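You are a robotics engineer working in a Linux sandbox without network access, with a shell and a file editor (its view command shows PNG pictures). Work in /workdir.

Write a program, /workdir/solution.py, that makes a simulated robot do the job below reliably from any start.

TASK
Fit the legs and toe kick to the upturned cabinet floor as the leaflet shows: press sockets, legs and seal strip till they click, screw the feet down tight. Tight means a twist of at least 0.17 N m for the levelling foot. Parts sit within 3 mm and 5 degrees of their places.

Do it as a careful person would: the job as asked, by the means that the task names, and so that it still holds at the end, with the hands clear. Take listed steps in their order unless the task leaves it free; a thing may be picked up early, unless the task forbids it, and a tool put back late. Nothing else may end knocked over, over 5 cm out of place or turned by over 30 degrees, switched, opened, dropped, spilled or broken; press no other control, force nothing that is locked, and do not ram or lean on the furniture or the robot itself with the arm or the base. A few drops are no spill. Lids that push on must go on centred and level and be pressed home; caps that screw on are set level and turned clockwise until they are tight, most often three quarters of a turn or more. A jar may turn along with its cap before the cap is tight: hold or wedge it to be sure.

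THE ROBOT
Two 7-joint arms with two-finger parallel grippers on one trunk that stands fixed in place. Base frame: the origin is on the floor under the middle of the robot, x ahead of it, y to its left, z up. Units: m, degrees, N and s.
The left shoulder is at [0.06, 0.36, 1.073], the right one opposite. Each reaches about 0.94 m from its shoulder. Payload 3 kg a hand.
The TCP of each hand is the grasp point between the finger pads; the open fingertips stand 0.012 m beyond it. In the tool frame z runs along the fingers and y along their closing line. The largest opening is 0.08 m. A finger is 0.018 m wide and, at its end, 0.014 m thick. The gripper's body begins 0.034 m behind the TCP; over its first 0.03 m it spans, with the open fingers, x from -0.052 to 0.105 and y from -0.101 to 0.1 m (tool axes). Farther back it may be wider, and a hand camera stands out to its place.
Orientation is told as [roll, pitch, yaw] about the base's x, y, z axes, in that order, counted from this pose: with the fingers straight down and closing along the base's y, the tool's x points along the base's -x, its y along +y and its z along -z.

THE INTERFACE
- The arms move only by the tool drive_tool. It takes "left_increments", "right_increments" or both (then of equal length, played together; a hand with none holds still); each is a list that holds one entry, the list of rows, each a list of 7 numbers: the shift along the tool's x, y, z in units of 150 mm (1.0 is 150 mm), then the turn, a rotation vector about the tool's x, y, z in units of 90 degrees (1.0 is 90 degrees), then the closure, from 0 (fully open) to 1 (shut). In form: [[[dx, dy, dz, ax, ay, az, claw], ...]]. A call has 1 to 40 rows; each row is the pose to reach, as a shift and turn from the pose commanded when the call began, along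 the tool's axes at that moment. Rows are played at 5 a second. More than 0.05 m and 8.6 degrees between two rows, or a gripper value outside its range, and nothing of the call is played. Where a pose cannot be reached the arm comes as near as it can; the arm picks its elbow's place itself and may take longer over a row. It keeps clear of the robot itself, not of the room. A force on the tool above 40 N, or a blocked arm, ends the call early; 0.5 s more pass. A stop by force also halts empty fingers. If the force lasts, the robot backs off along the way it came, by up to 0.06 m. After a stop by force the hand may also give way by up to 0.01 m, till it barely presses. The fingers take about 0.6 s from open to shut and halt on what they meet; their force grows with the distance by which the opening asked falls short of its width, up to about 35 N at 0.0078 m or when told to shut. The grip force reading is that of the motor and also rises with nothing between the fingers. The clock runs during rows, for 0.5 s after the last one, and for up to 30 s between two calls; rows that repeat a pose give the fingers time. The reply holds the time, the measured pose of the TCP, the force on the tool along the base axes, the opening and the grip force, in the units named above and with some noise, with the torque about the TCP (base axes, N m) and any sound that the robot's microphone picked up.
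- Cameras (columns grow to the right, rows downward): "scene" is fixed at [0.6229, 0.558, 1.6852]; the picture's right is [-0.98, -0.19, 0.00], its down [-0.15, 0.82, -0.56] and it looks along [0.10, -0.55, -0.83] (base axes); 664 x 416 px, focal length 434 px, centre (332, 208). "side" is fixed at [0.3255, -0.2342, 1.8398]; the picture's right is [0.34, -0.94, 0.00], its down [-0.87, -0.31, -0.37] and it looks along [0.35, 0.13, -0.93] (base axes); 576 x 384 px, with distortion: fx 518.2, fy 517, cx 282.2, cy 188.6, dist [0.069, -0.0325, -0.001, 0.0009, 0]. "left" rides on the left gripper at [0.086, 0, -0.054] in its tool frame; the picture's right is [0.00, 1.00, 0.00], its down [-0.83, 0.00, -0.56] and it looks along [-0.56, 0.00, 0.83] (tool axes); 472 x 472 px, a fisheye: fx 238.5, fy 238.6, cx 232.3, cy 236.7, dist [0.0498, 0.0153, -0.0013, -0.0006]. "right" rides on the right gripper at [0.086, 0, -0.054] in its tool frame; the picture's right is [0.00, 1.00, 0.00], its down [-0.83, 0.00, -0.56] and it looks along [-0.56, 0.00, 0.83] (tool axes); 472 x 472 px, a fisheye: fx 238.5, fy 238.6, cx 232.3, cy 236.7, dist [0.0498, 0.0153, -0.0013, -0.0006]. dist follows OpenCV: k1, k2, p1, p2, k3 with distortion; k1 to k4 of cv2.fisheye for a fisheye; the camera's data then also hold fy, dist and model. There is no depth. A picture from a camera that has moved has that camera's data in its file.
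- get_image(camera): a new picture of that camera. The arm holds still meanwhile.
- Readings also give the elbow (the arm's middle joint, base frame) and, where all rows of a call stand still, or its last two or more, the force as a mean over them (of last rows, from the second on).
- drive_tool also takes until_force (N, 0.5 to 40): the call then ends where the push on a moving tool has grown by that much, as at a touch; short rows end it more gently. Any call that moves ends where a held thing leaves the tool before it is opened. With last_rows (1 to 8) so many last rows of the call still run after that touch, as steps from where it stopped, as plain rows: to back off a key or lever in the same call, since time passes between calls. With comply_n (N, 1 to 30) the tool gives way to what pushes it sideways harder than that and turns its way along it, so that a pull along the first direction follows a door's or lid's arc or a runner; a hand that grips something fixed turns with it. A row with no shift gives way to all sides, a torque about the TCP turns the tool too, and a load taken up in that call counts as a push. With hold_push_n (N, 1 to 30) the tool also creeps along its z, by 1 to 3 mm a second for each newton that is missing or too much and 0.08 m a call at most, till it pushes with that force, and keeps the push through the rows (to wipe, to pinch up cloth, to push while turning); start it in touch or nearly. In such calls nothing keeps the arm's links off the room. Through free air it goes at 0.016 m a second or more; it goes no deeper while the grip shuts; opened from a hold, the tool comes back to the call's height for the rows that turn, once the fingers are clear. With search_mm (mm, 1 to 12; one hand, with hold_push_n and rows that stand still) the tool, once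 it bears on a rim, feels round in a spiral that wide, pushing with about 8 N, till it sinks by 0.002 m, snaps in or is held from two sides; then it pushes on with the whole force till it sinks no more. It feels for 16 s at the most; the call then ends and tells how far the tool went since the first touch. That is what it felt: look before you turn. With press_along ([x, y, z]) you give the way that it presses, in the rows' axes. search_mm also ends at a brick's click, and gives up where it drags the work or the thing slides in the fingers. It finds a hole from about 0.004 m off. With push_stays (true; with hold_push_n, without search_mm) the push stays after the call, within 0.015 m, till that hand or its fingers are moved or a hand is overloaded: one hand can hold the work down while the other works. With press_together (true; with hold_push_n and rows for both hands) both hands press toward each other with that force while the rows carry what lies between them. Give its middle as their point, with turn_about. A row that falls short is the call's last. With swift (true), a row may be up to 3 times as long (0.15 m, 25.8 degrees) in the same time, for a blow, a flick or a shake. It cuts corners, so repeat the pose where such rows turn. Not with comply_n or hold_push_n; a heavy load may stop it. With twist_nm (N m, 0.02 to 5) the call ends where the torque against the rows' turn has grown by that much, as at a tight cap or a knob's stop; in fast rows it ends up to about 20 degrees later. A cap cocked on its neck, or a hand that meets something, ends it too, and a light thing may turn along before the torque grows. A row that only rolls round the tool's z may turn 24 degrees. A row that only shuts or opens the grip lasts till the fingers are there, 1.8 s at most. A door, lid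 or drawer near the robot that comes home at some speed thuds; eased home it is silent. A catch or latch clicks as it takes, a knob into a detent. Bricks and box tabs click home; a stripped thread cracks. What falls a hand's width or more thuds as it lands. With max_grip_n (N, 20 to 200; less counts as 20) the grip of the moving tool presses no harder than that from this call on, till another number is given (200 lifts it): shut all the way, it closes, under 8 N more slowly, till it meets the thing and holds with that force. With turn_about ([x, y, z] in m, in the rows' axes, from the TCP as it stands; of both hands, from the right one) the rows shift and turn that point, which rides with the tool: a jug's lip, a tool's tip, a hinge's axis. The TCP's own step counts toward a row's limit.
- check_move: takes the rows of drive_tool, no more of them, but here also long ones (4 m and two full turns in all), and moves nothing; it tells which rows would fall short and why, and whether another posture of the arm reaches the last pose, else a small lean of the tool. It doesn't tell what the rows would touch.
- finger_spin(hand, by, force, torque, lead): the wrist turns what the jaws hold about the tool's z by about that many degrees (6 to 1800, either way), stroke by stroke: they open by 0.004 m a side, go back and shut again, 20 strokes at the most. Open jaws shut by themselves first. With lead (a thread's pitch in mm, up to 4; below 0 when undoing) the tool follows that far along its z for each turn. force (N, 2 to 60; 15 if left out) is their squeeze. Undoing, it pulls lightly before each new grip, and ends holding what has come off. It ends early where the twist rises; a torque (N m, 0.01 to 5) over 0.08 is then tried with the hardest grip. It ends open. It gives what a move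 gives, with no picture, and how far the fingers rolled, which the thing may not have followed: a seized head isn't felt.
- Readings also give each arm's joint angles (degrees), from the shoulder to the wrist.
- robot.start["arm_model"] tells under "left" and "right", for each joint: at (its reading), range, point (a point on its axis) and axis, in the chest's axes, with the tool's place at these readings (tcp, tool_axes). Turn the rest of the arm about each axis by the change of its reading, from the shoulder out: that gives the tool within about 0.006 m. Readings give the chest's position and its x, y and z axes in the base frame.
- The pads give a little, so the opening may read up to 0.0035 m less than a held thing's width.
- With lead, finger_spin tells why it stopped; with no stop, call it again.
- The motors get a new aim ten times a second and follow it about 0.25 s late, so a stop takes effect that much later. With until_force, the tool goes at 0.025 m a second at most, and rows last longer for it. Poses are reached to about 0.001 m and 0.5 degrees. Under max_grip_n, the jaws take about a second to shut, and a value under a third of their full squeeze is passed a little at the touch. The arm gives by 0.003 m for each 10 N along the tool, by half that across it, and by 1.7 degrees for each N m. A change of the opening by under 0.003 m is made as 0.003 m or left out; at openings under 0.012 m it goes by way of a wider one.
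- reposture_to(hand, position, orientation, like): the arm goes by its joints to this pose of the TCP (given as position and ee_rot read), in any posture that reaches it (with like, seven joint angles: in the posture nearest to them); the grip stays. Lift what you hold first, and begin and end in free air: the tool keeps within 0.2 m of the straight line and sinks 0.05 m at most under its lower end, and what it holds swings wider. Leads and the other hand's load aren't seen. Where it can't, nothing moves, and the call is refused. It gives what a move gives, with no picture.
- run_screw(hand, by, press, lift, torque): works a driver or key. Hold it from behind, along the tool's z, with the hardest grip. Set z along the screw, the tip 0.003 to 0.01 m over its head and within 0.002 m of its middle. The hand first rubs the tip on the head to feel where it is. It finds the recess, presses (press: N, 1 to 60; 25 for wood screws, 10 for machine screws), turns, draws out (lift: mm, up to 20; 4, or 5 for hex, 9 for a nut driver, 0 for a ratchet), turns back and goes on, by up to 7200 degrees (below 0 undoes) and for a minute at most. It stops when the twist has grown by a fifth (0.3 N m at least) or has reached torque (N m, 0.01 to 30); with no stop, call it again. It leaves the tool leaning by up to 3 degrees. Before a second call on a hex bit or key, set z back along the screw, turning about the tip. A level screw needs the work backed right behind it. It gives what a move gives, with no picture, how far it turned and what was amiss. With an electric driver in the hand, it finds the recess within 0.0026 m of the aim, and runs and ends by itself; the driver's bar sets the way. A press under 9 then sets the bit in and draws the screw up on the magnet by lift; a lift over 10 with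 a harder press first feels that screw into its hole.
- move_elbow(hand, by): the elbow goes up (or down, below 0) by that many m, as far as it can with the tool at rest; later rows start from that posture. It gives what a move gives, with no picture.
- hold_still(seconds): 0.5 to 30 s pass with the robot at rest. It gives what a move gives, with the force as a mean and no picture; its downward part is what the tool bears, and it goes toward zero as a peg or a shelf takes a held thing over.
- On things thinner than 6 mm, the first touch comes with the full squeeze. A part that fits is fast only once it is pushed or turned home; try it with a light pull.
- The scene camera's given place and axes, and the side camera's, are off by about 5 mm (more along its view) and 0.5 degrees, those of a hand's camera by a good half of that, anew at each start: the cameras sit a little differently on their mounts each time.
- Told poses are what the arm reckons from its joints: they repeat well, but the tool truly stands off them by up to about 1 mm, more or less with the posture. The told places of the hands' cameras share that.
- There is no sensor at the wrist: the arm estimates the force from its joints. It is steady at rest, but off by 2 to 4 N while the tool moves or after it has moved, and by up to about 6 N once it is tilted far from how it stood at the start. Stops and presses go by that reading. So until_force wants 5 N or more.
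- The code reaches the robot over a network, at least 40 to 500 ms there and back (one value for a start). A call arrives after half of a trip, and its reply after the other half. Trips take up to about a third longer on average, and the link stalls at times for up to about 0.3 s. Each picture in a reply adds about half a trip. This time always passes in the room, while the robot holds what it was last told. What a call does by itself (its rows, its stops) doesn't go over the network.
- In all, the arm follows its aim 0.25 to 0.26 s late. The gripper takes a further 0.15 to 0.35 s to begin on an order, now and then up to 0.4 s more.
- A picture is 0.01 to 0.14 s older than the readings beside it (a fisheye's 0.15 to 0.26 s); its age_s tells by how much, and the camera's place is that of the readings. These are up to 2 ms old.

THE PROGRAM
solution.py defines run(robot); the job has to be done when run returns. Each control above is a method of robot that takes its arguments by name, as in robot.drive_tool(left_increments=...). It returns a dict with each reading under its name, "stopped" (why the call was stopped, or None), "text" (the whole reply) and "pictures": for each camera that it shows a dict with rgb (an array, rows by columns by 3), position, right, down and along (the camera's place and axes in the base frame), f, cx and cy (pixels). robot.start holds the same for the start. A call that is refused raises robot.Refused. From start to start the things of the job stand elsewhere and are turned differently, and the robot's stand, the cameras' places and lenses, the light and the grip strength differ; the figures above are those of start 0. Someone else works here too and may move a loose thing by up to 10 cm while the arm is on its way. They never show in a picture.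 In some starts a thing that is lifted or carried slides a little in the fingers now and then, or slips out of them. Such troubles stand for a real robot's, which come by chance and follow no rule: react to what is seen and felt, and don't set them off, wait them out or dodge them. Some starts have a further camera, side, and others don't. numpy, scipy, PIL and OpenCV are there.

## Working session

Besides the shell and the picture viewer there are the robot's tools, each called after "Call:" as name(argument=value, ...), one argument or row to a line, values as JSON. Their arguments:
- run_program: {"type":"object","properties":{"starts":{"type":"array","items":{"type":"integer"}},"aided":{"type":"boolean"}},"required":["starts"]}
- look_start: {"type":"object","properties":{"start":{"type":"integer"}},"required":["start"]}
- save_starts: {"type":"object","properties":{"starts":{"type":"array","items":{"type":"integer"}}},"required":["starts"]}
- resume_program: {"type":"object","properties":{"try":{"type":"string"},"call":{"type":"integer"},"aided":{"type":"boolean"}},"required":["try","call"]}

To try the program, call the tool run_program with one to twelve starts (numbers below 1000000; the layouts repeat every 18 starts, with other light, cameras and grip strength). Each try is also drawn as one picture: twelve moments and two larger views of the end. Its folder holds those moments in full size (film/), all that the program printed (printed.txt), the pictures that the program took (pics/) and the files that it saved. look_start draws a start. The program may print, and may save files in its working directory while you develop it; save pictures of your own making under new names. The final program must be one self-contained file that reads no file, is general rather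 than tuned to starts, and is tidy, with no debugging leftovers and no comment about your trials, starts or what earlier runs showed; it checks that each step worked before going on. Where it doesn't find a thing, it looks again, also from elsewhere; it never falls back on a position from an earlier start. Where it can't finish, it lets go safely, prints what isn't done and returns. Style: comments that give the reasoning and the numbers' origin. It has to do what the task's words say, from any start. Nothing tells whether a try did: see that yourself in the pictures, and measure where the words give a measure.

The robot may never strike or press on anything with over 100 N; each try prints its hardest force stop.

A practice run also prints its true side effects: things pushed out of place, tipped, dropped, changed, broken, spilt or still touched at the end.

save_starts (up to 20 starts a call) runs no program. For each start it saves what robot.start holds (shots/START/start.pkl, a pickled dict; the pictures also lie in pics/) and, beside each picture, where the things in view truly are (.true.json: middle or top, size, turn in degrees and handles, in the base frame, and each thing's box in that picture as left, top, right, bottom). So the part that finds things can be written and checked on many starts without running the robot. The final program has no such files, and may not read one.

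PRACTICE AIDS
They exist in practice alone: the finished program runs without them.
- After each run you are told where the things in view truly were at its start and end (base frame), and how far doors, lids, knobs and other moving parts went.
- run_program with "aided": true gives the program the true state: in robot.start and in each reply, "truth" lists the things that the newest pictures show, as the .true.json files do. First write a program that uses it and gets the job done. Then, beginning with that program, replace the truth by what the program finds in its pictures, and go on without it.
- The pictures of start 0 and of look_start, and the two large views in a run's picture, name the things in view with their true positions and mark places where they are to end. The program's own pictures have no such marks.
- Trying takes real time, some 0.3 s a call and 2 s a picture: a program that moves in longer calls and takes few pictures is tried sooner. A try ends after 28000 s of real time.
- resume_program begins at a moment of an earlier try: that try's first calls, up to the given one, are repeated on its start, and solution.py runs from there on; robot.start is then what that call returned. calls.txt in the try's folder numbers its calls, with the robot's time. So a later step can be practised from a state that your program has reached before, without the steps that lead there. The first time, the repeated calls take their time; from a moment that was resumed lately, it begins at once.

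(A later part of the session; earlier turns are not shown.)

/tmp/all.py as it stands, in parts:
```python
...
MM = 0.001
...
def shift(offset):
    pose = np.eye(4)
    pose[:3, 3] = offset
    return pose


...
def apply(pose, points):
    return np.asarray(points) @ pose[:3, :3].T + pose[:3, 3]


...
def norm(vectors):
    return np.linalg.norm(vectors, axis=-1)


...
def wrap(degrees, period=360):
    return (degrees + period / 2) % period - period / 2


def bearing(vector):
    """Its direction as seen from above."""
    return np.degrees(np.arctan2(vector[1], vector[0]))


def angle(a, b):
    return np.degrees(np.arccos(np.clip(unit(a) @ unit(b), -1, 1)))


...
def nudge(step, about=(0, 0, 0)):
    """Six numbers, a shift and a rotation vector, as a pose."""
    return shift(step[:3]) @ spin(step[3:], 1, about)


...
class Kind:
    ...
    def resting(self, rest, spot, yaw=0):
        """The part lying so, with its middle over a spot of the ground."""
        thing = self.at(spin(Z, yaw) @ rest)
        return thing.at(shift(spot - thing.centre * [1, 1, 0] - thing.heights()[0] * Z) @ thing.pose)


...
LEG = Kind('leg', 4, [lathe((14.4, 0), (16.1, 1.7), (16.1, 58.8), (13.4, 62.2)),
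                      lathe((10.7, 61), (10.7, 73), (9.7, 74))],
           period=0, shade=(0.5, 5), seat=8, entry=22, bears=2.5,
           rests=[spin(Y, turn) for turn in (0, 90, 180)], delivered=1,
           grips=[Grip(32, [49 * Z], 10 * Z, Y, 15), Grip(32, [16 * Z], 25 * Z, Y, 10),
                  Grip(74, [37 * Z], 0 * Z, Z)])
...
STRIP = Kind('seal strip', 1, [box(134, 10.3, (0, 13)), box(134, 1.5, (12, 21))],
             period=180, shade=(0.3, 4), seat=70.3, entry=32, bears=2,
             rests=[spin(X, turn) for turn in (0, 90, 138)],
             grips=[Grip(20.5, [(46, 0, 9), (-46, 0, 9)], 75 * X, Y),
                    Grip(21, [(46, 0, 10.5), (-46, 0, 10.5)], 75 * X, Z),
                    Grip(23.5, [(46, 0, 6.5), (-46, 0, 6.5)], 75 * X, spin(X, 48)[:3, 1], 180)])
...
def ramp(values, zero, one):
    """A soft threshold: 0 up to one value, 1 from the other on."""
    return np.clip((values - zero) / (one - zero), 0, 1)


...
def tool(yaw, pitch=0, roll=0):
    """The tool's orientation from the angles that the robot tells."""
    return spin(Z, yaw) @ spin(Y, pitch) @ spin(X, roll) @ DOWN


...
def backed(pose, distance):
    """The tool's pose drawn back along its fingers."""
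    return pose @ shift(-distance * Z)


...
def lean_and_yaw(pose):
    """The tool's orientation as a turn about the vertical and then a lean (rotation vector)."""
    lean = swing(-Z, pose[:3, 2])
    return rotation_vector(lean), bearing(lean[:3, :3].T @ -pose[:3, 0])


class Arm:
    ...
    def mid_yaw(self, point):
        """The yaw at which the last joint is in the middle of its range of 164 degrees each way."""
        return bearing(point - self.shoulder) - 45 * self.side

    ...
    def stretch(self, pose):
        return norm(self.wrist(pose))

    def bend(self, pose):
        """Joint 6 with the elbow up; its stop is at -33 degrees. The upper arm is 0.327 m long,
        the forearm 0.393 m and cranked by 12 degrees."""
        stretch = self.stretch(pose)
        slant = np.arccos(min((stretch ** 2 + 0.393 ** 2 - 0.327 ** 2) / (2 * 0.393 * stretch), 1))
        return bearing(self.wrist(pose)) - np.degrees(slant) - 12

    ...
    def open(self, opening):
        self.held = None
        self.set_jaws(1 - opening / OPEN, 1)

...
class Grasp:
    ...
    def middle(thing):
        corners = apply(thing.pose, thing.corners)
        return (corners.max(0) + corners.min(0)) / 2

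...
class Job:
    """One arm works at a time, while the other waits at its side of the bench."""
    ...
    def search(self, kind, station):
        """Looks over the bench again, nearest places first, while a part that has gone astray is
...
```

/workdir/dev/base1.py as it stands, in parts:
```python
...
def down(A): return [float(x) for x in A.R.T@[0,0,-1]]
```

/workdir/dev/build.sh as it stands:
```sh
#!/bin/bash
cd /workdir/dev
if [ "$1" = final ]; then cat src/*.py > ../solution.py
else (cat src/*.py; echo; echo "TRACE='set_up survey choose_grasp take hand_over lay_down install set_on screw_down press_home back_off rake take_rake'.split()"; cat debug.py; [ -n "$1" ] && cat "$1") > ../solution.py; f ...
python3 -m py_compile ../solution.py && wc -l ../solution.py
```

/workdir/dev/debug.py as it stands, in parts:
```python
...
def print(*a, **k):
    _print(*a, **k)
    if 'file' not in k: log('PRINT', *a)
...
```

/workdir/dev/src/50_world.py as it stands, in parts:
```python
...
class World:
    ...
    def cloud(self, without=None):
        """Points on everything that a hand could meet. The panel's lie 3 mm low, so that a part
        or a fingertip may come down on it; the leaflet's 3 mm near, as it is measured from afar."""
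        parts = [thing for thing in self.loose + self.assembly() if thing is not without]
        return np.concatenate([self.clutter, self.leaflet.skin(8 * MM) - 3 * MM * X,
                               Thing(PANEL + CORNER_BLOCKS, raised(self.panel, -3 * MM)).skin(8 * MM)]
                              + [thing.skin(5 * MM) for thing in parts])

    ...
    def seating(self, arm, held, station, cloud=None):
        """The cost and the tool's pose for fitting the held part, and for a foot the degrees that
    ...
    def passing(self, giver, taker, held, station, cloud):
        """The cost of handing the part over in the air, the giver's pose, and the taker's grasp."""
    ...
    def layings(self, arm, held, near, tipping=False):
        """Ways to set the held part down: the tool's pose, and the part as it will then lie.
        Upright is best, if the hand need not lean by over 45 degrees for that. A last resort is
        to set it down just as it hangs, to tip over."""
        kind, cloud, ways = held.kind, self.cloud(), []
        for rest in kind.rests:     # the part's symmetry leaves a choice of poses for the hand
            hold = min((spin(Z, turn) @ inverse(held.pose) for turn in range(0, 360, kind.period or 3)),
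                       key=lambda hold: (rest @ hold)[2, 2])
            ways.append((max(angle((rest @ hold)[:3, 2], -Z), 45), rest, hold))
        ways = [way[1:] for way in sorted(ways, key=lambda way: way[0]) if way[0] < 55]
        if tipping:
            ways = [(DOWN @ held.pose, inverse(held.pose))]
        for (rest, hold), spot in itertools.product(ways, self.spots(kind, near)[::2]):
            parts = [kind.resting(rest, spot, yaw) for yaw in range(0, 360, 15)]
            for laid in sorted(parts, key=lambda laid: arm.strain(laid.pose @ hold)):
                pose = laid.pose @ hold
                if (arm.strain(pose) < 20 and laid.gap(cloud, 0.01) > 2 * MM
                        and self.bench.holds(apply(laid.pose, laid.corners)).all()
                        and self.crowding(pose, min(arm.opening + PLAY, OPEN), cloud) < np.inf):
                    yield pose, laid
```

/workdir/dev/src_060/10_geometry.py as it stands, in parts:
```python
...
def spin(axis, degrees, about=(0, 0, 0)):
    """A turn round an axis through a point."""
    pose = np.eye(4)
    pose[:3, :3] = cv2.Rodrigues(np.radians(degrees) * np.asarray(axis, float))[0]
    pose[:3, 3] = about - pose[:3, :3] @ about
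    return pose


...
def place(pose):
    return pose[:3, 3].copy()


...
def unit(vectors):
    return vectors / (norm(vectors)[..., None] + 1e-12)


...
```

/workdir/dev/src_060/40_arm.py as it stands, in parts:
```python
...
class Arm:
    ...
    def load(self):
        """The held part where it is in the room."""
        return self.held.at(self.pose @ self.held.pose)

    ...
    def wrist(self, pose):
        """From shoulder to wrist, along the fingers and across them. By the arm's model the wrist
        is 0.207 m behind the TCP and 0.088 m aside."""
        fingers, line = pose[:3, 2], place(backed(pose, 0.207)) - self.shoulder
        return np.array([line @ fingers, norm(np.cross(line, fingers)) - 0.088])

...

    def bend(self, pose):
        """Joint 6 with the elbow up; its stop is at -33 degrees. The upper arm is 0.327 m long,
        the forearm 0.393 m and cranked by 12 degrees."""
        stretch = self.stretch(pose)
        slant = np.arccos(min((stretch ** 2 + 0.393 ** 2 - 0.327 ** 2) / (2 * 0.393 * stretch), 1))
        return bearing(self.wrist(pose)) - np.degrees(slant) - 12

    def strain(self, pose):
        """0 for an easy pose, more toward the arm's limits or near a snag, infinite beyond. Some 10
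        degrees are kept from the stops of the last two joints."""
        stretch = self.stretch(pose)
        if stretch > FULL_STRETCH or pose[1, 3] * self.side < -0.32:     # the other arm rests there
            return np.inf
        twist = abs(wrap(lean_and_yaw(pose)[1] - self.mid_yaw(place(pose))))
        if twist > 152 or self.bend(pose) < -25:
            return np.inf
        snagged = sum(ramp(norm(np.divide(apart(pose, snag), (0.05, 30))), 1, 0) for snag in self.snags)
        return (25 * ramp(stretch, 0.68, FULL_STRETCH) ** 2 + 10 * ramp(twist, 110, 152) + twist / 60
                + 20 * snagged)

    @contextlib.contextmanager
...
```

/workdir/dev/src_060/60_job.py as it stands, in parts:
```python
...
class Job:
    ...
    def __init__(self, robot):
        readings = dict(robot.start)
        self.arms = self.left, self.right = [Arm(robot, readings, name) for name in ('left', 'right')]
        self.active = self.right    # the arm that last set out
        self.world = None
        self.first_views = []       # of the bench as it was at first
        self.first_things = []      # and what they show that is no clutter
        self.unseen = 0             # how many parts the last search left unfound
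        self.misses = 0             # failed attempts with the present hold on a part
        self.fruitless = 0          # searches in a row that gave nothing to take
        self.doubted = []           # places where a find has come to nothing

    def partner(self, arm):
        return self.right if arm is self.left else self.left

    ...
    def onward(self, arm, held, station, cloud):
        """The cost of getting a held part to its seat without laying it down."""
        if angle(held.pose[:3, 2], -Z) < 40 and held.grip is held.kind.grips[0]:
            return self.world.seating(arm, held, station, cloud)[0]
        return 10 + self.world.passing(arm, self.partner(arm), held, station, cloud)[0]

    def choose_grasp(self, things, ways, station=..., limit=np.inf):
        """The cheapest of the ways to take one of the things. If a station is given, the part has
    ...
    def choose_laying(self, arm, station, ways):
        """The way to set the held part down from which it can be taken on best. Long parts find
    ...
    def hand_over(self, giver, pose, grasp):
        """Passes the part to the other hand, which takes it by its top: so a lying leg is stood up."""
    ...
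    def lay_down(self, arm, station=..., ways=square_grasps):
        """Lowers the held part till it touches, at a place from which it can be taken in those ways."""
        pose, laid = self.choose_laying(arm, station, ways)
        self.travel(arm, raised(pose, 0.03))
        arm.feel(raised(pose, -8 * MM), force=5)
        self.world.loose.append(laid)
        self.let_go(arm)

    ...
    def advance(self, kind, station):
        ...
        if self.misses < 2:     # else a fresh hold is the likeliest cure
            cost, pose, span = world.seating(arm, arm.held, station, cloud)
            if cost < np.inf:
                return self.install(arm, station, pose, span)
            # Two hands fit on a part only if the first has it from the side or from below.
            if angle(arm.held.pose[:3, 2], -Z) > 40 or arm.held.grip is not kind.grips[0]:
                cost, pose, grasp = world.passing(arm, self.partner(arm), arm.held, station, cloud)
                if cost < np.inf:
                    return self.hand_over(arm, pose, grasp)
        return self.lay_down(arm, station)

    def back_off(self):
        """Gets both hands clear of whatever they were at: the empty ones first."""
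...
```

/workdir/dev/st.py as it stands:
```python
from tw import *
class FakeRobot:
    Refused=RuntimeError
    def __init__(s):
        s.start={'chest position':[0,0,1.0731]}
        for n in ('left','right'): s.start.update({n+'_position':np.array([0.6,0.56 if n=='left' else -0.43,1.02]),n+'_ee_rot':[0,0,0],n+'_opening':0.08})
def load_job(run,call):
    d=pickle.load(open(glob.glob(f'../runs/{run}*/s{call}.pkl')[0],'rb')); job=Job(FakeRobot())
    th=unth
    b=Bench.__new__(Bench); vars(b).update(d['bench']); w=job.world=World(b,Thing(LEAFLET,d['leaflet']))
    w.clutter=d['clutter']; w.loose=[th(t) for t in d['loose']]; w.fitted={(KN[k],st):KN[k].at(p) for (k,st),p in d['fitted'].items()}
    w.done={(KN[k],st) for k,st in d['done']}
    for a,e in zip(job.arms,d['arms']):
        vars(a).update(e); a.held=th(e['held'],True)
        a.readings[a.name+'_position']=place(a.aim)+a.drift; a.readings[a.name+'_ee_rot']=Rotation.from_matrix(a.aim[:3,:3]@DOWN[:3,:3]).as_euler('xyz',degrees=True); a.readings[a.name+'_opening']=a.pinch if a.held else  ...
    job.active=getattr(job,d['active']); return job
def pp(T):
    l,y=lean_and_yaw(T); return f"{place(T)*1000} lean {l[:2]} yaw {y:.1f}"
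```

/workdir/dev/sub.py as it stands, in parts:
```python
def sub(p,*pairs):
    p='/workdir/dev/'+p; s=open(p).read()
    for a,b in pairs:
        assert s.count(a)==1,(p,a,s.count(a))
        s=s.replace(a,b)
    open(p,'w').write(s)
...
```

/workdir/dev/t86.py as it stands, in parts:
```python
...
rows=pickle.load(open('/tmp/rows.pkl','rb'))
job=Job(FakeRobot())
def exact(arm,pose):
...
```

```bash
cd /workdir/dev; cat > t88.py <<'E'
exec(open('t86.py').read().split('out=[]')[0])
import collections
seen=collections.OrderedDict()
for run,call,s,p,r,J,ey,sw in rows:
    if s!='r' or not (ey<-0.455 or J[6]<-165): continue
    arm=job.right
    pose=shift(p)@tool(*r[::-1]); lean,yaw=lean_and_yaw(pose)
    old=wrap(yaw-arm.mid_yaw(p))
    u,b=exact(arm,pose)
    new=wrap(bearing(u*[-1,1,1])*-1+45*arm.side)
    true=(J[6]+45)*arm.side
    seen.setdefault((run,call//25,s),[]).append((ey,f"{run} {call} {s} p{(p*1000).round()} lean {norm(lean):.0f} old {old:.0f} new {new:.0f} true {true:.0f} sw {sw:.0f} ey {ey} J5 {J[4]:.0f} J6 {J[5]:.0f} b {b:.0f}/{arm.bend(pose):.0f}"))
print(len(seen))
L=[min(v) for k,v in seen.items()]
for e,t in sorted(L)[:45]: print(t)
print(sum(1 for e,t in L if int(t.split('new ')[1].split()[0])>140))
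for e,t in sorted(L):
    if not -100<int(t.split('new ')[1].split()[0])<135 and int(t.split('true ')[1].split()[0])>100: print('  >',t)
E
python3 t88.py | head -90 | cut -c1-150
```

```text
100
061_start136 843 r p[ 641. -154.  922.] lean 66 old 115 new -175 true 163 sw 46 ey -0.53 J5 35 J6 38 b 68/32
049_start60 376 r p[ 796. -488.  902.] lean 29 old 139 new 170 true 150 sw 25 ey -0.51 J5 3 J6 38 b 44/38
061_start136 850 r p[ 641. -152.  970.] lean 66 old 115 new 180 true 161 sw 41 ey -0.51 J5 39 J6 42 b 69/34
044_start58 598 r p[ 891. -336.  786.] lean 54 old 147 new -116 true 160 sw 47 ey -0.48 J5 -26 J6 -2 b 22/-3
044_start58 600 r p[ 891. -336.  786.] lean 54 old 147 new -116 true 160 sw 47 ey -0.48 J5 -26 J6 -2 b 22/-3
050_start72 831 r p[ 629. -264.  924.] lean 27 old 138 new -178 true 140 sw 25 ey -0.48 J5 -9 J6 19 b 27/19
061_start130 583 r p[ 891. -335.  810.] lean 54 old 142 new -119 true 154 sw 43 ey -0.48 J5 -23 J6 -4 b 20/-5
057_start94 580 r p[ 890. -336.  789.] lean 52 old 149 new -115 true 165 sw 41 ey -0.47 J5 -18 J6 -4 b 19/-4
059_start112 588 r p[ 879. -320.  817.] lean 50 old 138 new -125 true 140 sw 35 ey -0.47 J5 -27 J6 -4 b 16/-5
044_start53 678 r p[ 763. -470.  870.] lean 0 old 132 new 132 true 120 sw 17 ey -0.46 J5 -21 J6 53 b 51/51
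046_start56 468 r p[ 743. -487.  828.] lean 0 old -35 new -34 true -45 sw 14 ey -0.46 J5 -19 J6 47 b 45/45
050_start71 734 r p[ 770. -488.  780.] lean 0 old 137 new 136 true 127 sw 13 ey -0.46 J5 -18 J6 47 b 46/46
059_start112 600 r p[ 849. -320.  814.] lean 34 old 139 new -174 true 132 sw 28 ey -0.46 J5 -28 J6 12 b 16/11
050_start70 844 r p[ 633. -191.  907.] lean 34 old 124 new 172 true 152 sw 21 ey -0.43 J5 24 J6 32 b 43/29
050_start72 824 r p[ 592. -334.  862.] lean 25 old 153 new -100 true 138 sw 10 ey -0.43 J5 -25 J6 -4 b 6/-4
052_start61 1089 r p[ 732. -128.  964.] lean 66 old 116 new 173 true 163 sw 28 ey -0.43 J5 49 J6 54 b 70/41
050_start69 550 r p[ 669. -402.  786.] lean 0 old 134 new 135 true 125 sw 8 ey -0.42 J5 -15 J6 32 b 31/31
050_start69 520 r p[ 668. -399.  832.] lean 0 old 134 new 134 true 127 sw 7 ey -0.41 J5 -11 J6 36 b 36/36
050_start69 525 r p[ 668. -400.  793.] lean 0 old 134 new 134 true 127 sw 6 ey -0.41 J5 -12 J6 32 b 32/32
050_start74 413 r p[ 835. -429.  919.] lean 0 old 137 new 137 true 133 sw 11 ey -0.41 J5 -11 J6 68 b 68/68
050_start69 495 r p[ 669. -399.  831.] lean 0 old 135 new 135 true 129 sw 5 ey -0.4 J5 -8 J6 36 b 36/36
050_start75 1170 r p[ 687. -205.  941.] lean 51 old 113 new 164 true 158 sw 11 ey -0.4 J5 51 J6 56 b 62/41
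045_start56 331 r p[ 834. -429.  835.] lean 0 old 137 new 137 true 137 sw 0 ey -0.39 J5 1 J6 60 b 60/60
052_start61 1108 r p[731. -29. 918.] lean 66 old 109 new 174 true 163 sw 33 ey -0.39 J5 49 J6 43 b 63/33
057_start92 507 r p[ 834. -430.  920.] lean 0 old 138 new 138 true 139 sw -1 ey -0.39 J5 2 J6 68 b 68/68
050_start70 857 r p[ 646. -150.  899.] lean 45 old 115 new 172 true 164 sw 13 ey -0.38 J5 49 J6 42 b 50/30
050_start70 884 r p[ 650. -191. 1005.] lean 45 old 117 new 161 true 156 sw 8 ey -0.38 J5 47 J6 55 b 59/42
050_start74 386 r p[ 834. -429.  920.] lean 0 old 137 new 137 true 139 sw -5 ey -0.38 J5 5 J6 68 b 68/68
050_start75 1090 r p[ 814. -282.  854.] lean 15 old 115 new 129 true 121 sw 13 ey -0.38 J5 2 J6 50 b 51/50
053_start79 341 r p[ 721. -428.  832.] lean 0 old 142 new 142 true 144 sw -2 ey -0.38 J5 3 J6 42 b 42/42
061_start133 362 r p[ 721. -429.  787.] lean 0 old 142 new 142 true 145 sw -3 ey -0.38 J5 5 J6 38 b 38/38
044_start51 372 r p[ 668. -399.  917.] lean 0 old 135 new 135 true 136 sw -1 ey -0.37 J5 1 J6 45 b 45/45
044_start51 375 r p[ 669. -398.  787.] lean 0 old 135 new 136 true 137 sw -1 ey -0.37 J5 3 J6 31 b 31/31
045_start61 336 r p[ 721. -428.  917.] lean 0 old 142 new 142 true 145 sw -3 ey -0.37 J5 4 J6 50 b 50/50
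050_start69 420 r p[ 686. -118.  979.] lean 48 old 114 new 162 true 155 sw 13 ey -0.37 J5 46 J6 49 b 56/38
059_start105 371 r p[ 668. -386.  917.] lean 0 old 127 new 127 true 128 sw -1 ey -0.37 J5 0 J6 45 b 45/45
059_start105 375 r p[ 668. -398.  787.] lean 0 old 135 new 135 true 135 sw -1 ey -0.37 J5 1 J6 31 b 31/31
061_start128 384 r p[ 833. -430.  920.] lean 0 old 138 new 138 true 141 sw -7 ey -0.37 J5 7 J6 68 b 68/68
061_start130 600 r p[ 666. -335.  754.] lean 9 old 133 new 135 true 130 sw 5 ey -0.37 J5 -6 J6 42 b 42/42
044_start43 383 r p[ 720. -430.  917.] lean 0 old 142 new 142 true 147 sw -6 ey -0.36 J5 7 J6 51 b 50/50
052_start61 813 r p[ 683. -248.  876.] lean 16 old 111 new 131 true 126 sw 6 ey -0.36 J5 14 J6 43 b 45/42
053_start87 401 r p[ 669. -398.  917.] lean 0 old 135 new 134 true 137 sw -3 ey -0.36 J5 3 J6 45 b 45/45
060_start115 359 r p[ 717. -414.  918.] lean 0 old 135 new 135 true 139 sw -5 ey -0.36 J5 7 J6 50 b 50/50
060_start123 402 r p[ 668. -399.  917.] lean 0 old 135 new 135 true 137 sw -3 ey -0.36 J5 4 J6 45 b 45/45
050_start73 627 r p[ 678. -190.  969.] lean 36 old 88 new 125 true 123 sw 2 ey -0.34 J5 44 J6 54 b 54/43
14
  > 061_start136 843 r p[ 641. -154.  922.] lean 66 old 115 new -175 true 163 sw 46 ey -0.53 J5 35 J6 38 b 68/32
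  > 049_start60 376 r p[ 796. -488.  902.] lean 29 old 139 new 170 true 150 sw 25 ey -0.51 J5 3 J6 38 b 44/38
  > 061_start136 850 r p[ 641. -152.  970.] lean 66 old 115 new 180 true 161 sw 41 ey -0.51 J5 39 J6 42 b 69/34
  > 044_start58 598 r p[ 891. -336.  786.] lean 54 old 147 new -116 true 160 sw 47 ey -0.48 J5 -26 J6 -2 b 22/-3
  > 044_start58 600 r p[ 891. -336.  786.] lean 54 old 147 new -116 true 160 sw 47 ey -0.48 J5 -26 J6 -2 b 22/-3
  > 050_start72 831 r p[ 629. -264.  924.] lean 27 old 138 new -178 true 140 sw 25 ey -0.48 J5 -9 J6 19 b 27/19
  > 061_start130 583 r p[ 891. -335.  810.] lean 54 old 142 new -119 true 154 sw 43 ey -0.48 J5 -23 J6 -4 b 20/-5
  > 057_start94 580 r p[ 890. -336.  789.] lean 52 old 149 new -115 true 165 sw 41 ey -0.47 J5 -18 J6 -4 b 19/-4
  > 059_start112 588 r p[ 879. -320.  817.] lean 50 old 138 new -125 true 140 sw 35 ey -0.47 J5 -27 J6 -4 b 16/-5
  > 050_start71 734 r p[ 770. -488.  780.] lean 0 old 137 new 136 true 127 sw 13 ey -0.46 J5 -18 J6 47 b 46/46
  > 059_start112 600 r p[ 849. -320.  814.] lean 34 old 139 new -174 true 132 sw 28 ey -0.46 J5 -28 J6 12 b 16/11
  > 050_start70 844 r p[ 633. -191.  907.] lean 34 old 124 new 172 true 152 sw 21 ey -0.43 J5 24 J6 32 b 43/29
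  > 050_start72 824 r p[ 592. -334.  862.] lean 25 old 153 new -100 true 138 sw 10 ey -0.43 J5 -25 J6 -4 b 6/-4
  > 052_start61 1089 r p[ 732. -128.  964.] lean 66 old 116 new 173 true 163 sw 28 ey -0.43 J5 49 J6 54 b 70/41
  > 050_start69 550 r p[ 669. -402.  786.] lean 0 old 134 new 135 true 125 sw 8 ey -0.42 J5 -15 J6 32 b 31/31
  > 050_start74 413 r p[ 835. -429.  919.] lean 0 old 137 new 137 true 133 sw 11 ey -0.41 J5 -11 J6 68 b 68/68
  > 050_start69 495 r p[ 669. -399.  831.] lean 0 old 135 new 135 true 129 sw 5 ey -0.4 J5 -8 J6 36 b 36/36
  > 050_start75 1170 r p[ 687. -205.  941.] lean 51 old 113 new 164 true 158 sw 11 ey -0.4 J5 51 J6 56 b 62/41
  > 045_start56 331 r p[ 834. -429.  835.] lean 0 old 137 new 137 true 137 sw 0 ey -0.39 J5 1 J6 60 b 60/60
  > 052_start61 1108 r p[731. -29. 918.] lean 66 old 109 new 174 true 163 sw 33 ey -0.39 J5 49 J6 43 b 63/33
  > 057_start92 507 r p[ 834. -430.  920.] lean 0 old 138 new 138 true 139 sw -1 ey -0.39 J5 2 J6 68 b 68/68
  > 050_start70 857 r p[ 646. -150.  899.] lean 45 old 115 new 172 true 164 sw 13 ey -0.38 J5 49 J6 42 b 50/30
  > 050_start70 884 r p[ 650. -191. 1005.] lean 45 old 117 new 161 true 156 sw 8 ey -0.38 J5 47 J6 55 b 59/42
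  > 050_start74 386 r p[ 834. -429.  920.] lean 0 old 137 new 137 true 139 sw -5 ey -0.38 J5 5 J6 68 b 68/68
  > 053_start79 341 r p[ 721. -428.  832.] lean 0 old 142 new 142 true 144 sw -2 ey -0.38 J5 3 J6 42 b 42/42
  > 061_start133 362 r p[ 721. -429.  787.] lean 0 old 142 new 142 true 145 sw -3 ey -0.38 J5 5 J6 38 b 38/38
  > 044_start51 372 r p[ 668. -399.  917.] lean 0 old 135 new 135 true 136 sw -1 ey -0.37 J5 1 J6 45 b 45/45
  > 044_start51 375 r p[ 669. -398.  787.] lean 0 old 135 new 136 true 137 sw -1 ey -0.37 J5 3 J6 31 b 31/31
  > 045_start61 336 r p[ 721. -428.  917.] lean 0 old 142 new 142 true 145 sw -3 ey -0.37 J5 4 J6 50 b 50/50
  > 050_start69 420 r p[ 686. -118.  979.] lean 48 old 114 new 162 true 155 sw 13 ey -0.37 J5 46 J6 49 b 56/38
  > 059_start105 375 r p[ 668. -398.  787.] lean 0 old 135 new 135 true 135 sw -1 ey -0.37 J5 1 J6 31 b 31/31
  > 061_start128 384 r p[ 833. -430.  920.] lean 0 old 138 new 138 true 141 sw -7 ey -0.37 J5 7 J6 68 b 68/68
  > 061_start130 600 r p[ 666. -335.  754.] lean 9 old 133 new 135 true 130 sw 5 ey -0.37 J5 -6 J6 42 b 42/42
  > 044_start43 383 r p[ 720. -430.  917.] lean 0 old 142 new 142 true 147 sw -6 ey -0.36 J5 7 J6 51 b 50/50
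  > 060_start115 359 r p[ 717. -414.  918.] lean 0 old 135 new 135 true 139 sw -5 ey -0.36 J5 7 J6 50 b 50/50
  > 060_start123 402 r p[ 668. -399.  917.] lean 0 old 135 new 135 true 137 sw -3 ey -0.36 J5 4 J6 45 b 45/45
  > 050_start69 425 r p[685. -36. 903.] lean 48 old 108 new 165 true 159 sw 10 ey -0.31 J5 56 J6 43 b 48/28
  > 044_start44 386 r p[772.  10. 862.] lean 1 old 137 new 137 true 132 sw 16 ey -0.23 J5 -17 J6 70 b 69/69
  > 044_start53 380 r p[773.  10. 862.] lean 1 old 138 new 138 true 132 sw 19 ey -0.23 J5 -21 J6 71 b 70/70
  > 044_start58 373 r p[771.  10. 861.] lean 0 old 138 new 138 true 133 sw 15 ey -0.23 J5 -16 J6 71 b 70/70
  > 044_start58 375 r p[771.  10. 847.] lean 1 old 138 new 138 true 133 sw 15 ey -0.23 J5 -16 J6 69 b 68/68
  > 045_start55 372 r p[770.  11. 861.] lean 0 old 138 new 138 true 132 sw 18 ey -0.23 J5 -19 J6 71 b 70/70
  > 045_start55 375 r p[772.   9. 862.] lean 0 old 138 new 138 true 132 sw 18 ey -0.23 J5 -19 J6 71 b 69/69
```

```bash
cd /workdir/dev; sed -n 1,75p src/10_geometry.py; cat > t89.py <<'E'
exec(open('t86.py').read().split('out=[]')[0])
def simple(arm,pose):
    line=place(backed(pose,0.207))-arm.shoulder
    st=min(arm.stretch(pose),0.719)
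    dip=np.degrees(np.arccos(min((st**2+0.393**2-0.327**2)/(2*0.393*st),1)))+12
    f=spin(unit(np.cross(Z,line)),dip)[:3,:3]@line
    return f@pose[:3,:3]
out=[]
for run,call,s,p,r,J,ey,sw in rows[::2]:
    if abs(sw)>=12 or (abs(r[0])+abs(r[1])<12 and call%10): continue
    arm=job.left if s=='l' else job.right
    pose=shift(p)@tool(*r[::-1]); lean,yaw=lean_and_yaw(pose)
    old=wrap(yaw-arm.mid_yaw(p))
    u,b=exact(arm,pose)
    new=wrap(bearing(u*[-1,1,1])*-1+45*arm.side)
    sim=wrap(bearing(simple(arm,pose)*[-1,1,1])*-1+45*arm.side)
    true=(J[6]+45)*arm.side
    n=unit(np.cross(Z,p-arm.shoulder))
    out.append((old,new,true,sw,np.degrees(np.arcsin(pose[:3,2]@n)),b,arm.bend(pose),sim))
out=np.array(out)
for blo,bhi in ((-40,10),(10,25),(25,180)):
  for lo,hi in ((0,10),(10,25),(25,40),(40,90)):
    m=(abs(out[:,4])>=lo)&(abs(out[:,4])<hi)&(out[:,6]>=blo)&(out[:,6]<bhi)
    if m.sum(): print('bend',blo,'side',lo,m.sum(),*[(n,np.percentile(abs(wrap(out[m,k]-out[m,2])),[50,90,99]).round()) for n,k in (('old',0),('new',1),('sim',7))])
E
python3 t89.py | head -20
```

```text
import contextlib
import copy
import dataclasses
import functools
import itertools

import cv2
import numpy as np
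from scipy.ndimage import gaussian_filter1d, maximum_filter1d, uniform_filter
from scipy.optimize import differential_evolution, least_squares
from scipy.spatial import ConvexHull, cKDTree
from scipy.spatial.transform import Rotation

# ---------------------------------------------------------------------------------------------
# Geometry. A pose is a 4 x 4 matrix; lengths are in metres and angles in degrees.
# ---------------------------------------------------------------------------------------------
MM = 0.001
X, Y, Z = np.eye(3)


def shift(offset):
    pose = np.eye(4)
    pose[:3, 3] = offset
    return pose


def spin(axis, degrees, about=(0, 0, 0)):
    """A turn round an axis through a point."""
    pose = np.eye(4)
    pose[:3, :3] = cv2.Rodrigues(np.radians(degrees) * np.asarray(axis, float))[0]
    pose[:3, 3] = about - pose[:3, :3] @ about
    return pose


def inverse(pose):
    return np.linalg.inv(pose)


def apply(pose, points):
    return np.asarray(points) @ pose[:3, :3].T + pose[:3, 3]


def place(pose):
    return pose[:3, 3].copy()


def norm(vectors):
    return np.linalg.norm(vectors, axis=-1)


def unit(vectors):
    return vectors / (norm(vectors)[..., None] + 1e-12)


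def wrap(degrees, period=360):
    return (degrees + period / 2) % period - period / 2


def bearing(vector):
    """Its direction as seen from above."""
    return np.degrees(np.arctan2(vector[1], vector[0]))


def angle(a, b):
    return np.degrees(np.arccos(np.clip(unit(a) @ unit(b), -1, 1)))


def rotation_vector(pose):
    return Rotation.from_matrix(pose[:3, :3]).as_rotvec(degrees=True)


def swing(a, b, about=(0, 0, 0)):
    """The shortest turn that takes direction a to direction b."""
    return spin(unit(np.cross(a, b)), angle(a, b), about)

bend -40 side 0 170 ('old', array([ 26., 165., 167.])) ('new', array([148., 173., 179.])) ('sim', array([153., 175., 180.]))
bend -40 side 10 40 ('old', array([ 59., 159., 161.])) ('new', array([ 12., 139., 161.])) ('sim', array([ 16., 141., 157.]))
bend -40 side 25 19 ('old', array([ 86., 101., 116.])) ('new', array([6., 7., 8.])) ('sim', array([13., 14., 14.]))
bend 10 side 0 243 ('old', array([  8.,  19., 157.])) ('new', array([  7.,  17., 170.])) ('sim', array([  8.,  17., 170.]))
bend 10 side 10 79 ('old', array([30., 48., 55.])) ('new', array([ 4., 14., 18.])) ('sim', array([ 7., 17., 21.]))
bend 10 side 25 52 ('old', array([54., 61., 65.])) ('new', array([ 5.,  7., 10.])) ('sim', array([10., 13., 15.]))
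bend 10 side 40 39 ('old', array([60., 70., 74.])) ('new', array([5., 6., 6.])) ('sim', array([10., 11., 11.]))
bend 25 side 0 2942 ('old', array([ 4., 11., 20.])) ('new', array([ 3.,  8., 12.])) ('sim', array([ 3.,  8., 12.]))
bend 25 side 10 1334 ('old', array([15., 26., 37.])) ('new', array([ 3.,  8., 12.])) ('sim', array([ 3.,  9., 14.]))
bend 25 side 25 1315 ('old', array([41., 54., 57.])) ('new', array([3., 6., 8.])) ('sim', array([ 7., 10., 12.]))
bend 25 side 40 612 ('old', array([53., 65., 74.])) ('new', array([3., 6., 7.])) ('sim', array([ 8., 11., 12.]))
```

```bash
cd /workdir/dev; cp -r src src_061; cat > /tmp/ed1.py <<'E'
from sub import sub
sub('src/40_arm.py',
('''    def bend(self, pose):
        """Joint 6 with the elbow up; its stop is at -33 degrees. The upper arm is 0.327 m long,
        the forearm 0.393 m and cranked by 12 degrees."""
        stretch = self.stretch(pose)
        slant = np.arccos(min((stretch ** 2 + 0.393 ** 2 - 0.327 ** 2) / (2 * 0.393 * stretch), 1))
        return bearing(self.wrist(pose)) - np.degrees(slant) - 12
''','''    def bend_and_twist(self, pose):
        """With the elbow up: joint 6, whose stop is at -33 degrees, and how far joint 7 is from its
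        middle. The upper arm is 0.327 m long, the forearm 0.393 m and cranked by 12 degrees."""
        stretch, line = self.stretch(pose), place(backed(pose, 0.207)) - self.shoulder
        slant = np.arccos(min((stretch ** 2 + 0.393 ** 2 - 0.327 ** 2) / (2 * 0.393 * stretch), 1))
        dip = np.degrees(slant) + 12
        bend = bearing(self.wrist(pose)) - dip
        twist = wrap(lean_and_yaw(pose)[1] - self.mid_yaw(place(pose)))
        # A lean to the side adds to the twist; in a straight wrist, joint 5 can take that over.
        forearm = apply(spin(unit(np.cross(Z, line)), dip), line) @ pose[:3, :3]
        added = wrap(bearing(-forearm) + 45 * self.side - twist) * ramp(bend, 5, 20)
        return bend, max(abs(twist), abs(twist + added))
'''),
('''        twist = abs(wrap(lean_and_yaw(pose)[1] - self.mid_yaw(place(pose))))
        if twist > 152 or self.bend(pose) < -25:
''','''        bend, twist = self.bend_and_twist(pose)
        if twist > 152 or bend < -25:
'''))
E
PYTHONPATH=$PYTHONPATH:. python3 /tmp/ed1.py; grep -n "\.bend(\|def ramp" -A2 src/* | head; ./build.sh final; head -20 tw.py; cat > t90.py <<'E'
from st import *
rows=pickle.load(open('/tmp/rows.pkl','rb'))
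job=Job(FakeRobot())
out=[]
for run,call,s,p,r,J,ey,sw in rows[::2]:
    if abs(sw)>=12 or (abs(r[0])+abs(r[1])<12 and call%10): continue
    arm=job.left if s=='l' else job.right
    pose=shift(p)@tool(*r[::-1]); lean,yaw=lean_and_yaw(pose)
    old=wrap(yaw-arm.mid_yaw(p)); b,t=arm.bend_and_twist(pose)
    out.append((abs(old),t,abs(J[6]+45),b))
out=np.array(out); m=(out[:,3]>20)&(out[:,2]>100)
print(m.sum(),np.percentile(out[m,0]-out[m,2],[0,1,10,50,90,99,100]),np.percentile(out[m,1]-out[m,2],[0,1,10,50,90,99,100]))
E
python3 t90.py
```

```text
src/30_vision.py:18:def ramp(values, zero, one):
src/30_vision.py-19-    """A soft threshold: 0 up to one value, 1 from the other on."""
src/30_vision.py-20-    return np.clip((values - zero) / (one - zero), 0, 1)
2296 ../solution.py
from lib import *
KN={k.name:k for k in KINDS}
def unth(t,held=False):
    if not t: return None
    k=KN[t[0]]
    return k.at(t[1],k.grips[min(t[2],len(k.grips)-1)] if len(t)>2 else None)
def load_world(d):
    w=pickle.load(open(d+'/world.pkl','rb'))
    b=Bench.__new__(Bench); b.panel=w['panel']; b.height=b.panel[2,3]-0.018; b.low,b.high=w['low'],w['high']
    W=World(b,Thing(LEAFLET,w['leaflet'])); W.clutter=w['clutter']; W.loose=[unth(t) for t in w['loose']]
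    return W
def vload(d,n):
    r=pickle.load(open(f'{d}/v{n:03d}.pkl','rb')); v=View(r['pic'],r['mount'],r['pose'],r['opening']); v.r=r
    mk=lambda L:[unth(t) for t in L or []]
    v.loose,v.fitted=mk(r['loose']),mk(r['fitted']); v.held=r['held'] and unth(r['held'],True).at(r['pose']@r['held'][1])
    return v
def plot_world(W,out='/workdir/v/a.png'):
    im=np.full((620,1250,3),255,np.uint8)
    f=lambda p:(int((0.65-p[1])*1000),int((1.08-p[0])*1000))
    c=W.cloud(); c=c[np.argsort(c[:,2])]
360 [-59.54 -51.38 -23.04   3.14  10.38  32.92  49.55] [-6.33 -3.15  2.4   8.41 12.61 32.92 49.55]
```

```bash
cd /workdir/dev; cat > t91.py <<'E'
from st import *
import re
job=Job(FakeRobot())
P=r'\[\s*(-?[\d.]+)\s+(-?[\d.]+)\s+(-?[\d.]+)\s*\] lean \[\s*(-?[\d.]+)\s+(-?[\d.]+)\s*\] yaw (-?[\d.]+)'
n=0
for f in sorted(glob.glob('../runs/05[3-9]*/log.txt')+glob.glob('../runs/06*/log.txt')+glob.glob('../runs/05[0-2]*/log.txt')):
    for line in open(f):
        m=re.search(r'> (take|install|hand_over) ',line)
        if not m: continue
        sides=re.findall(r'(left|right) ',line)
        for side,g in zip(sides,re.findall(P,line)):
            g=np.array(g,float); arm=getattr(job,side)
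            pose=nudge(np.r_[g[:3]/1000,g[3:5],0])@tool(g[5])
            old=abs(wrap(g[5]-arm.mid_yaw(g[:3]/1000))); b,t=arm.bend_and_twist(pose); n+=1
            if t>152 and t>old+1 or (t>135 and t>old+15): print(f.split('/')[2],line[1:5],m.group(1),side,g.round(),f'old {old:.0f} new {t:.0f} bend {b:.0f}', 'AWK' if 'AWKWARD' in line else '', re.findall(r'(socket|leg|foot|toe kick|seal strip)',line)[:1])
print(n)
E
python3 t91.py | cut -c1-160 | head -70
```

```text
050_start65  287 take left [789. 106. 742. -14.  -4. 150.] old 145 new 161 bend 40  ['leg']
050_start69  411 hand_over right [686. -37. 904.  48.   0. 180.] old 108 new 170 bend 29  ['leg']
050_start70  405 hand_over left [ 687. -109.  870.  -45.    0.  180.] old 98 new 156 bend 26  ['toe kick']
050_start70  842 hand_over right [ 646. -150.  899.   45.   -0.  180.] old 115 new 178 bend 30  ['seal strip']
050_start70  858 hand_over right [ 650. -156.  953.   45.    0.  178.] old 114 new 171 bend 35  ['seal strip']
050_start71  230 take left [792. 214. 740.  -6. -14. 156.] old 147 new 155 bend 23  ['leg']
050_start71  381 hand_over left [ 685. -109.  869.  -45.    0. -180.] old 98 new 156 bend 26  ['toe kick']
050_start72  830 hand_over right [ 651. -166.  888.   45.   -0. -180.] old 117 new 180 bend 31  ['seal strip']
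050_start73  620 hand_over right [ 687.  -61.  870.   44.    0. -180.] old 110 new 171 bend 28  ['toe kick']
050_start75  877 hand_over left [ 689. -134.  921.  -74.    0. -154.] old 71 new 155 bend 21  ['foot']
050_start75 1155 hand_over right [ 688. -158.  904.   51.    0.  172.] old 109 new 172 bend 35  ['foot']
050_start76  474 hand_over left [ 686. -110.  872.  -40.   -0. -180.] old 98 new 148 bend 29  ['toe kick']
051_start61  764 hand_over left [732. -18. 920. -66.  -0. 180.] old 106 new 176 bend 31  ['seal strip']
051_start61  827 hand_over left [732. -16. 919. -66.  -0. 179.] old 106 new 176 bend 31  ['seal strip']
051_start61  934 hand_over left [733. -28. 893. -45.   0. 179.] old 106 new 157 bend 34  ['seal strip']
052_start61  804 take right [ 681. -232.  748.   16.    2.  167.] old 110 new 139 bend 31 AWK ['seal strip']
052_start61  816 take right [ 689. -230.  747.   15.   -2.  166.] old 109 new 140 bend 25 AWK ['seal strip']
052_start61 1074 hand_over left [640. -17. 918. -66.   0. 180.] old 102 new 177 bend 18  ['seal strip']
052_start61 1074 hand_over right [ 732.  -28.  920.   66.    0. -180.] old 109 new 178 bend 33  ['seal strip']
053_start83  214 take left [788. 104. 742. -14.  -4. 150.] old 146 new 161 bend 40  ['leg']
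053_start83  299 take left [930. 262. 746. -25. -45. 164.] old 145 new 154 bend 7 AWK ['leg']
053_start85  295 take left [931. 296. 739. -19. -45. 159.] old 152 new 158 bend 6 AWK ['leg']
053_start89  147 take left [791. 214. 740.  -6. -14. 156.] old 148 new 155 bend 23  ['leg']
055_start72 1015 hand_over left [ 732.  -18.  919.  -66.    0. -180.] old 106 new 175 bend 31  ['seal strip']
056_start70  996 hand_over left [ 727. -133.  900.  -64.    0. -152.] old 71 new 139 bend 28  ['seal strip']
057_start94  573 take right [ 933. -313.  753.   23.  -47. -164.] old 148 new 153 bend 6 AWK ['foot']
057_start97  120 take left [651. 318. 754.  10.   0.  92.] old 141 new 161 bend 29  ['socket']
059_start103  303 take left [931. 295. 740. -18. -44. 159.] old 152 new 161 bend 8 AWK ['leg']
059_start107  234 take left [792. 213. 740.  -6. -14. 156.] old 147 new 155 bend 23  ['leg']
060_start119  192 take left [789. 105. 743. -16.  -8. 151.] old 145 new 166 bend 32  ['leg']
060_start121  309 take left [929. 296. 739. -18. -44. 159.] old 152 new 157 bend 6 AWK ['leg']
060_start125  285 take left [791. 215. 740.  -6. -14. 156.] old 148 new 155 bend 23  ['leg']
061_start136  835 hand_over right [ 640. -155.  919.   66.    0.  180.] old 115 new 192 bend 32  ['seal strip']
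061_start136  835 hand_over left [ 732. -144.  919.  -66.   -0. -180.] old 98 new 165 bend 30  ['seal strip']
061_start136  845 hand_over right [ 644. -146.  938.   64.    0.  154.] old 89 new 163 bend 32  ['seal strip']
061_start136  845 hand_over left [ 727. -153.  901.  -64.    0. -163.] old 80 new 148 bend 29  ['seal strip']
061_start136  889 hand_over left [ 732. -144.  919.  -66.   -0.  180.] old 98 new 165 bend 30  ['seal strip']
2992
```

```bash
cd /workdir/dev; cp src_061/40_arm.py src/40_arm.py; cat > /tmp/ed1.py <<'E'
from sub import sub
sub('src/40_arm.py',
('''    def bend(self, pose):
        """Joint 6 with the elbow up; its stop is at -33 degrees. The upper arm is 0.327 m long,
        the forearm 0.393 m and cranked by 12 degrees."""
        stretch = self.stretch(pose)
        slant = np.arccos(min((stretch ** 2 + 0.393 ** 2 - 0.327 ** 2) / (2 * 0.393 * stretch), 1))
        return bearing(self.wrist(pose)) - np.degrees(slant) - 12
''','''    def wrist_angles(self, pose):
        """With the elbow up: joint 6, whose stop is at -33 degrees; how far the yaw turns joint 7 from
        its middle; and how far it does together with a lean to the side. The upper arm is 0.327 m
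        long, the forearm 0.393 m and cranked by 12 degrees."""
        stretch, line = self.stretch(pose), place(backed(pose, 0.207)) - self.shoulder
        slant = np.arccos(min((stretch ** 2 + 0.393 ** 2 - 0.327 ** 2) / (2 * 0.393 * stretch), 1))
        dip = np.degrees(slant) + 12
        bend, twist = bearing(self.wrist(pose)) - dip, wrap(lean_and_yaw(pose)[1] - self.mid_yaw(place(pose)))
        forearm = apply(spin(unit(np.cross(Z, line)), dip), line) @ pose[:3, :3]
        added = wrap(bearing(-forearm) + 45 * self.side - twist)
        return bend, abs(twist), abs(twist + added * ramp(bend, 5, 20))    # unbent, joint 5 can help out
'''),
('''        degrees are kept from the stops of the last two joints."""
''','''        degrees are kept from the stops of the last two joints. What a lean adds beyond that, the elbow
        makes up for by swinging out, which it may do only a little."""
'''),
('''        twist = abs(wrap(lean_and_yaw(pose)[1] - self.mid_yaw(place(pose))))
        if twist > 152 or self.bend(pose) < -25:
''','''        bend, twist, with_lean = self.wrist_angles(pose)
        if twist > 152 or with_lean > 175 or bend < -25:
'''),
('''                + 20 * snagged)
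''','''                + 30 * ramp(with_lean, 152, 175) + 20 * snagged)
'''))
sub('src/50_world.py',
('''        Upright is best, if the hand need not lean by over 45 degrees for that. A last resort is
        to set it down just as it hangs, to tip over."""''',
'''        Upright is best, if the hand need not lean by over 45 degrees for that, and upside down worst.
        A last resort is to set it down just as it hangs, to tip over."""'''),
('''            ways.append((max(angle((rest @ hold)[:3, 2], -Z), 45), rest, hold))
''','''            ways.append((max(angle((rest @ hold)[:3, 2], -Z), 54 if rest[2, 2] < -0.9 else 45), rest, hold))
'''))
sub('src/60_job.py',
('''        self.doubted = []           # places where a find has come to nothing
''','''        self.doubted = []           # places where a find has come to nothing
        self.dead_ends = []         # holds from which a part could be neither fitted nor handed over
'''),
('''        """The cost of getting a held part to its seat without laying it down."""
        if angle(held.pose[:3, 2], -Z) < 40 and held.grip is held.kind.grips[0]:
            return self.world.seating(arm, held, station, cloud)[0]
        return 10 + self.world.passing(arm, self.partner(arm), held, station, cloud)[0]
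''','''        """The cost of getting a held part to its seat without laying it down. A plan that only just
        works can fail on the measured hold, so holds like a dead end cost more each time."""
        wary = 20 * sum(end.kind is held.kind and angle(end.pose[:3, 2], held.pose[:3, 2]) < 3
                        and norm(end.centre - held.centre) < 5 * MM for end in self.dead_ends)
        if angle(held.pose[:3, 2], -Z) < 40 and held.grip is held.kind.grips[0]:
            return wary + self.world.seating(arm, held, station, cloud)[0]
        return wary + 10 + self.world.passing(arm, self.partner(arm), held, station, cloud)[0]
'''),
('''                    return self.hand_over(arm, pose, grasp)
        return self.lay_down(arm, station)
''','''                    return self.hand_over(arm, pose, grasp)
            self.dead_ends.append(arm.held)
        return self.lay_down(arm, station)
'''))
E
PYTHONPATH=$PYTHONPATH:. python3 /tmp/ed1.py; ./build.sh final; python3 undefined.py; awk 'length>110{print FILENAME": "FNR}' src/*; grep -n "bend\|_restore" -A0 debug.py | head; sed -n '/def _restore/,/^$/p' debug.py
cat > t92.py <<'E'
from st import *
import time
def show(g): return g and f"{g.arm.name} {g.thing.kind.name} g{g.thing.kind.grips.index(g.held.grip)} {pp(g.pose)} cost {g.cost:.0f}"
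t=time.time()
job=load_job('061_start136',334); w=job.world
pose,laid=job.choose_laying(job.left,3,square_grasps); print('lay',pp(pose),laid.centre*1000,laid.pose[2,2],time.time()-t)
w.loose.append(laid); job.left.held=None
print(show(job.choose_grasp([laid],square_grasps,3)))
job=load_job('061_start136',352); end=job.left.held
job=load_job('061_start136',344); w=job.world; legs=[t for t in w.loose if t.kind is LEG]
for k in range(3):
    g=job.choose_grasp(legs,square_grasps,3); print(k,show(g),time.time()-t)
    job.dead_ends.append(end if k==0 else g.held)
job=load_job('061_start136',835); w=job.world; s=job.right.load
r=w.passing(job.right,job.left,job.right.held,None,w.cloud()); print(r[0], r[1] is not None and (pp(r[1]),pp(r[2].pose)))
s=STRIP.resting(STRIP.rests[2],np.array([0.7628,-0.3956,0.72]),0)
for yaw in (4.3,184.3):
    s=STRIP.resting(STRIP.rests[2],np.array([0.7628,-0.3956,w.bench.height]),yaw); w.loose=[s]; job.right.held=None
    g=job.choose_grasp([s],square_grasps,None); print(show(g),time.time()-t)
    if g:
        r=w.passing(g.arm,job.partner(g.arm),g.held,None,w.cloud(without=s)); print(r[0], r[1] is not None and (pp(r[1]),pp(r[2].pose)))
E
python3 t92.py 2>&1 | cut -c1-200
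```

```text
2301 ../solution.py
93:def _restore(job, d):
def _restore(job, d):
    th = _unth
    b = Bench.__new__(Bench); vars(b).update(d['bench']); w = job.world = World(b, Thing(LEAFLET, d['leaflet']))
    w.clutter = d['clutter']; w.loose = [th(t) for t in d['loose']]; w.fitted = {(_K[k], st): _K[k].at(p) for (k, st), p in d['fitted'].items()}
    for a, e in zip(job.arms, d['arms']): vars(a).update(e); a.held = th(e['held'])
    w.done = {(_K[k], st) for k, st in d['done']}; job.active = getattr(job, d['active']); job.unseen = d['unseen']; _S['pic'] = d['pic']; _S['call'] = d['call']
_advance = Job.advance
def _newadvance(self, kind, station):
    if (kind, station) in self.world.done: return
    pickle.dump(_state(self), open(f"s{_S['call']}.pkl", 'wb')); log('ADVANCE', kind.name, station); return _advance(self, kind, station)
Job.advance = _newadvance
_init = Job.__init__
def _newinit(self, robot): _S['job'] = self; _init(self, robot)
Job.__init__ = _newinit
_run = run
def run(robot):
    t = time.process_time()
    try: _run(_Robot(robot))
    except Exception:
        log(traceback.format_exc()); _print(traceback.format_exc()[-600:])
    log('END cpu', time.process_time() - t)
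_back = Job.back_off
def _newback(self):
    if not isinstance(sys.exc_info()[1], Trouble): log('BUG', traceback.format_exc()); _print('BUG', traceback.format_exc()[-400:])
    _back(self)
Job.back_off = _newback
lay [611.52 154.11 741.77] lean [ 13.52 -47.14] yaw -165.3 [651.78 164.45 736.4 ] 6.123233995736766e-17 4.109153509140015
left leg g1 [631.5  159.02 740.15] lean [0. 0.] yaw 15.0 cost 12
0 left leg g1 [652.05 143.86 781.99] lean [9.06 4.23] yaw -65.0 cost 66 18.451905012130737
1 left leg g1 [652.19 143.57 781.92] lean [13.59  6.34] yaw -65.0 cost 66 30.386311769485474
2 left leg g1 [652.32 143.29 781.82] lean [18.13  8.45] yaw -65.0 cost 66 42.417112588882446
60.978956202135706 ('[ 643.98 -145.73  937.89] lean [64.46  0.  ] yaw 153.7', '[ 727.17 -153.    901.07] lean [-64.46   0.  ] yaw -162.7')
right seal strip g2 [ 716.76 -396.77  737.66] lean [5.98 0.45] yaw -175.7 cost 62 51.53846621513367
27.757658451354573 ('[ 732.39 -155.23  918.77] lean [66.  0.] yaw 0.0', '[ 640.39 -144.34  919.22] lean [-66.  -0.] yaw -0.0')
right seal strip g2 [ 808.84 -394.43  737.66] lean [-5.98 -0.45] yaw 4.3 cost 52 60.384037733078
27.757658451354573 ('[ 732.39 -155.23  918.77] lean [66. -0.] yaw 0.0', '[ 640.39 -144.34  919.22] lean [-66.  -0.] yaw -0.0')
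```

```bash
cd /workdir/dev; ./build.sh final; grep -c "pickle\|open(f\|truth" ../solution.py; grep -n "truth\|pickle" ../solution.py | head; cp ../solution.py solution_062.py; cp -r src src_062
```

```text
2301 ../solution.py
0
```

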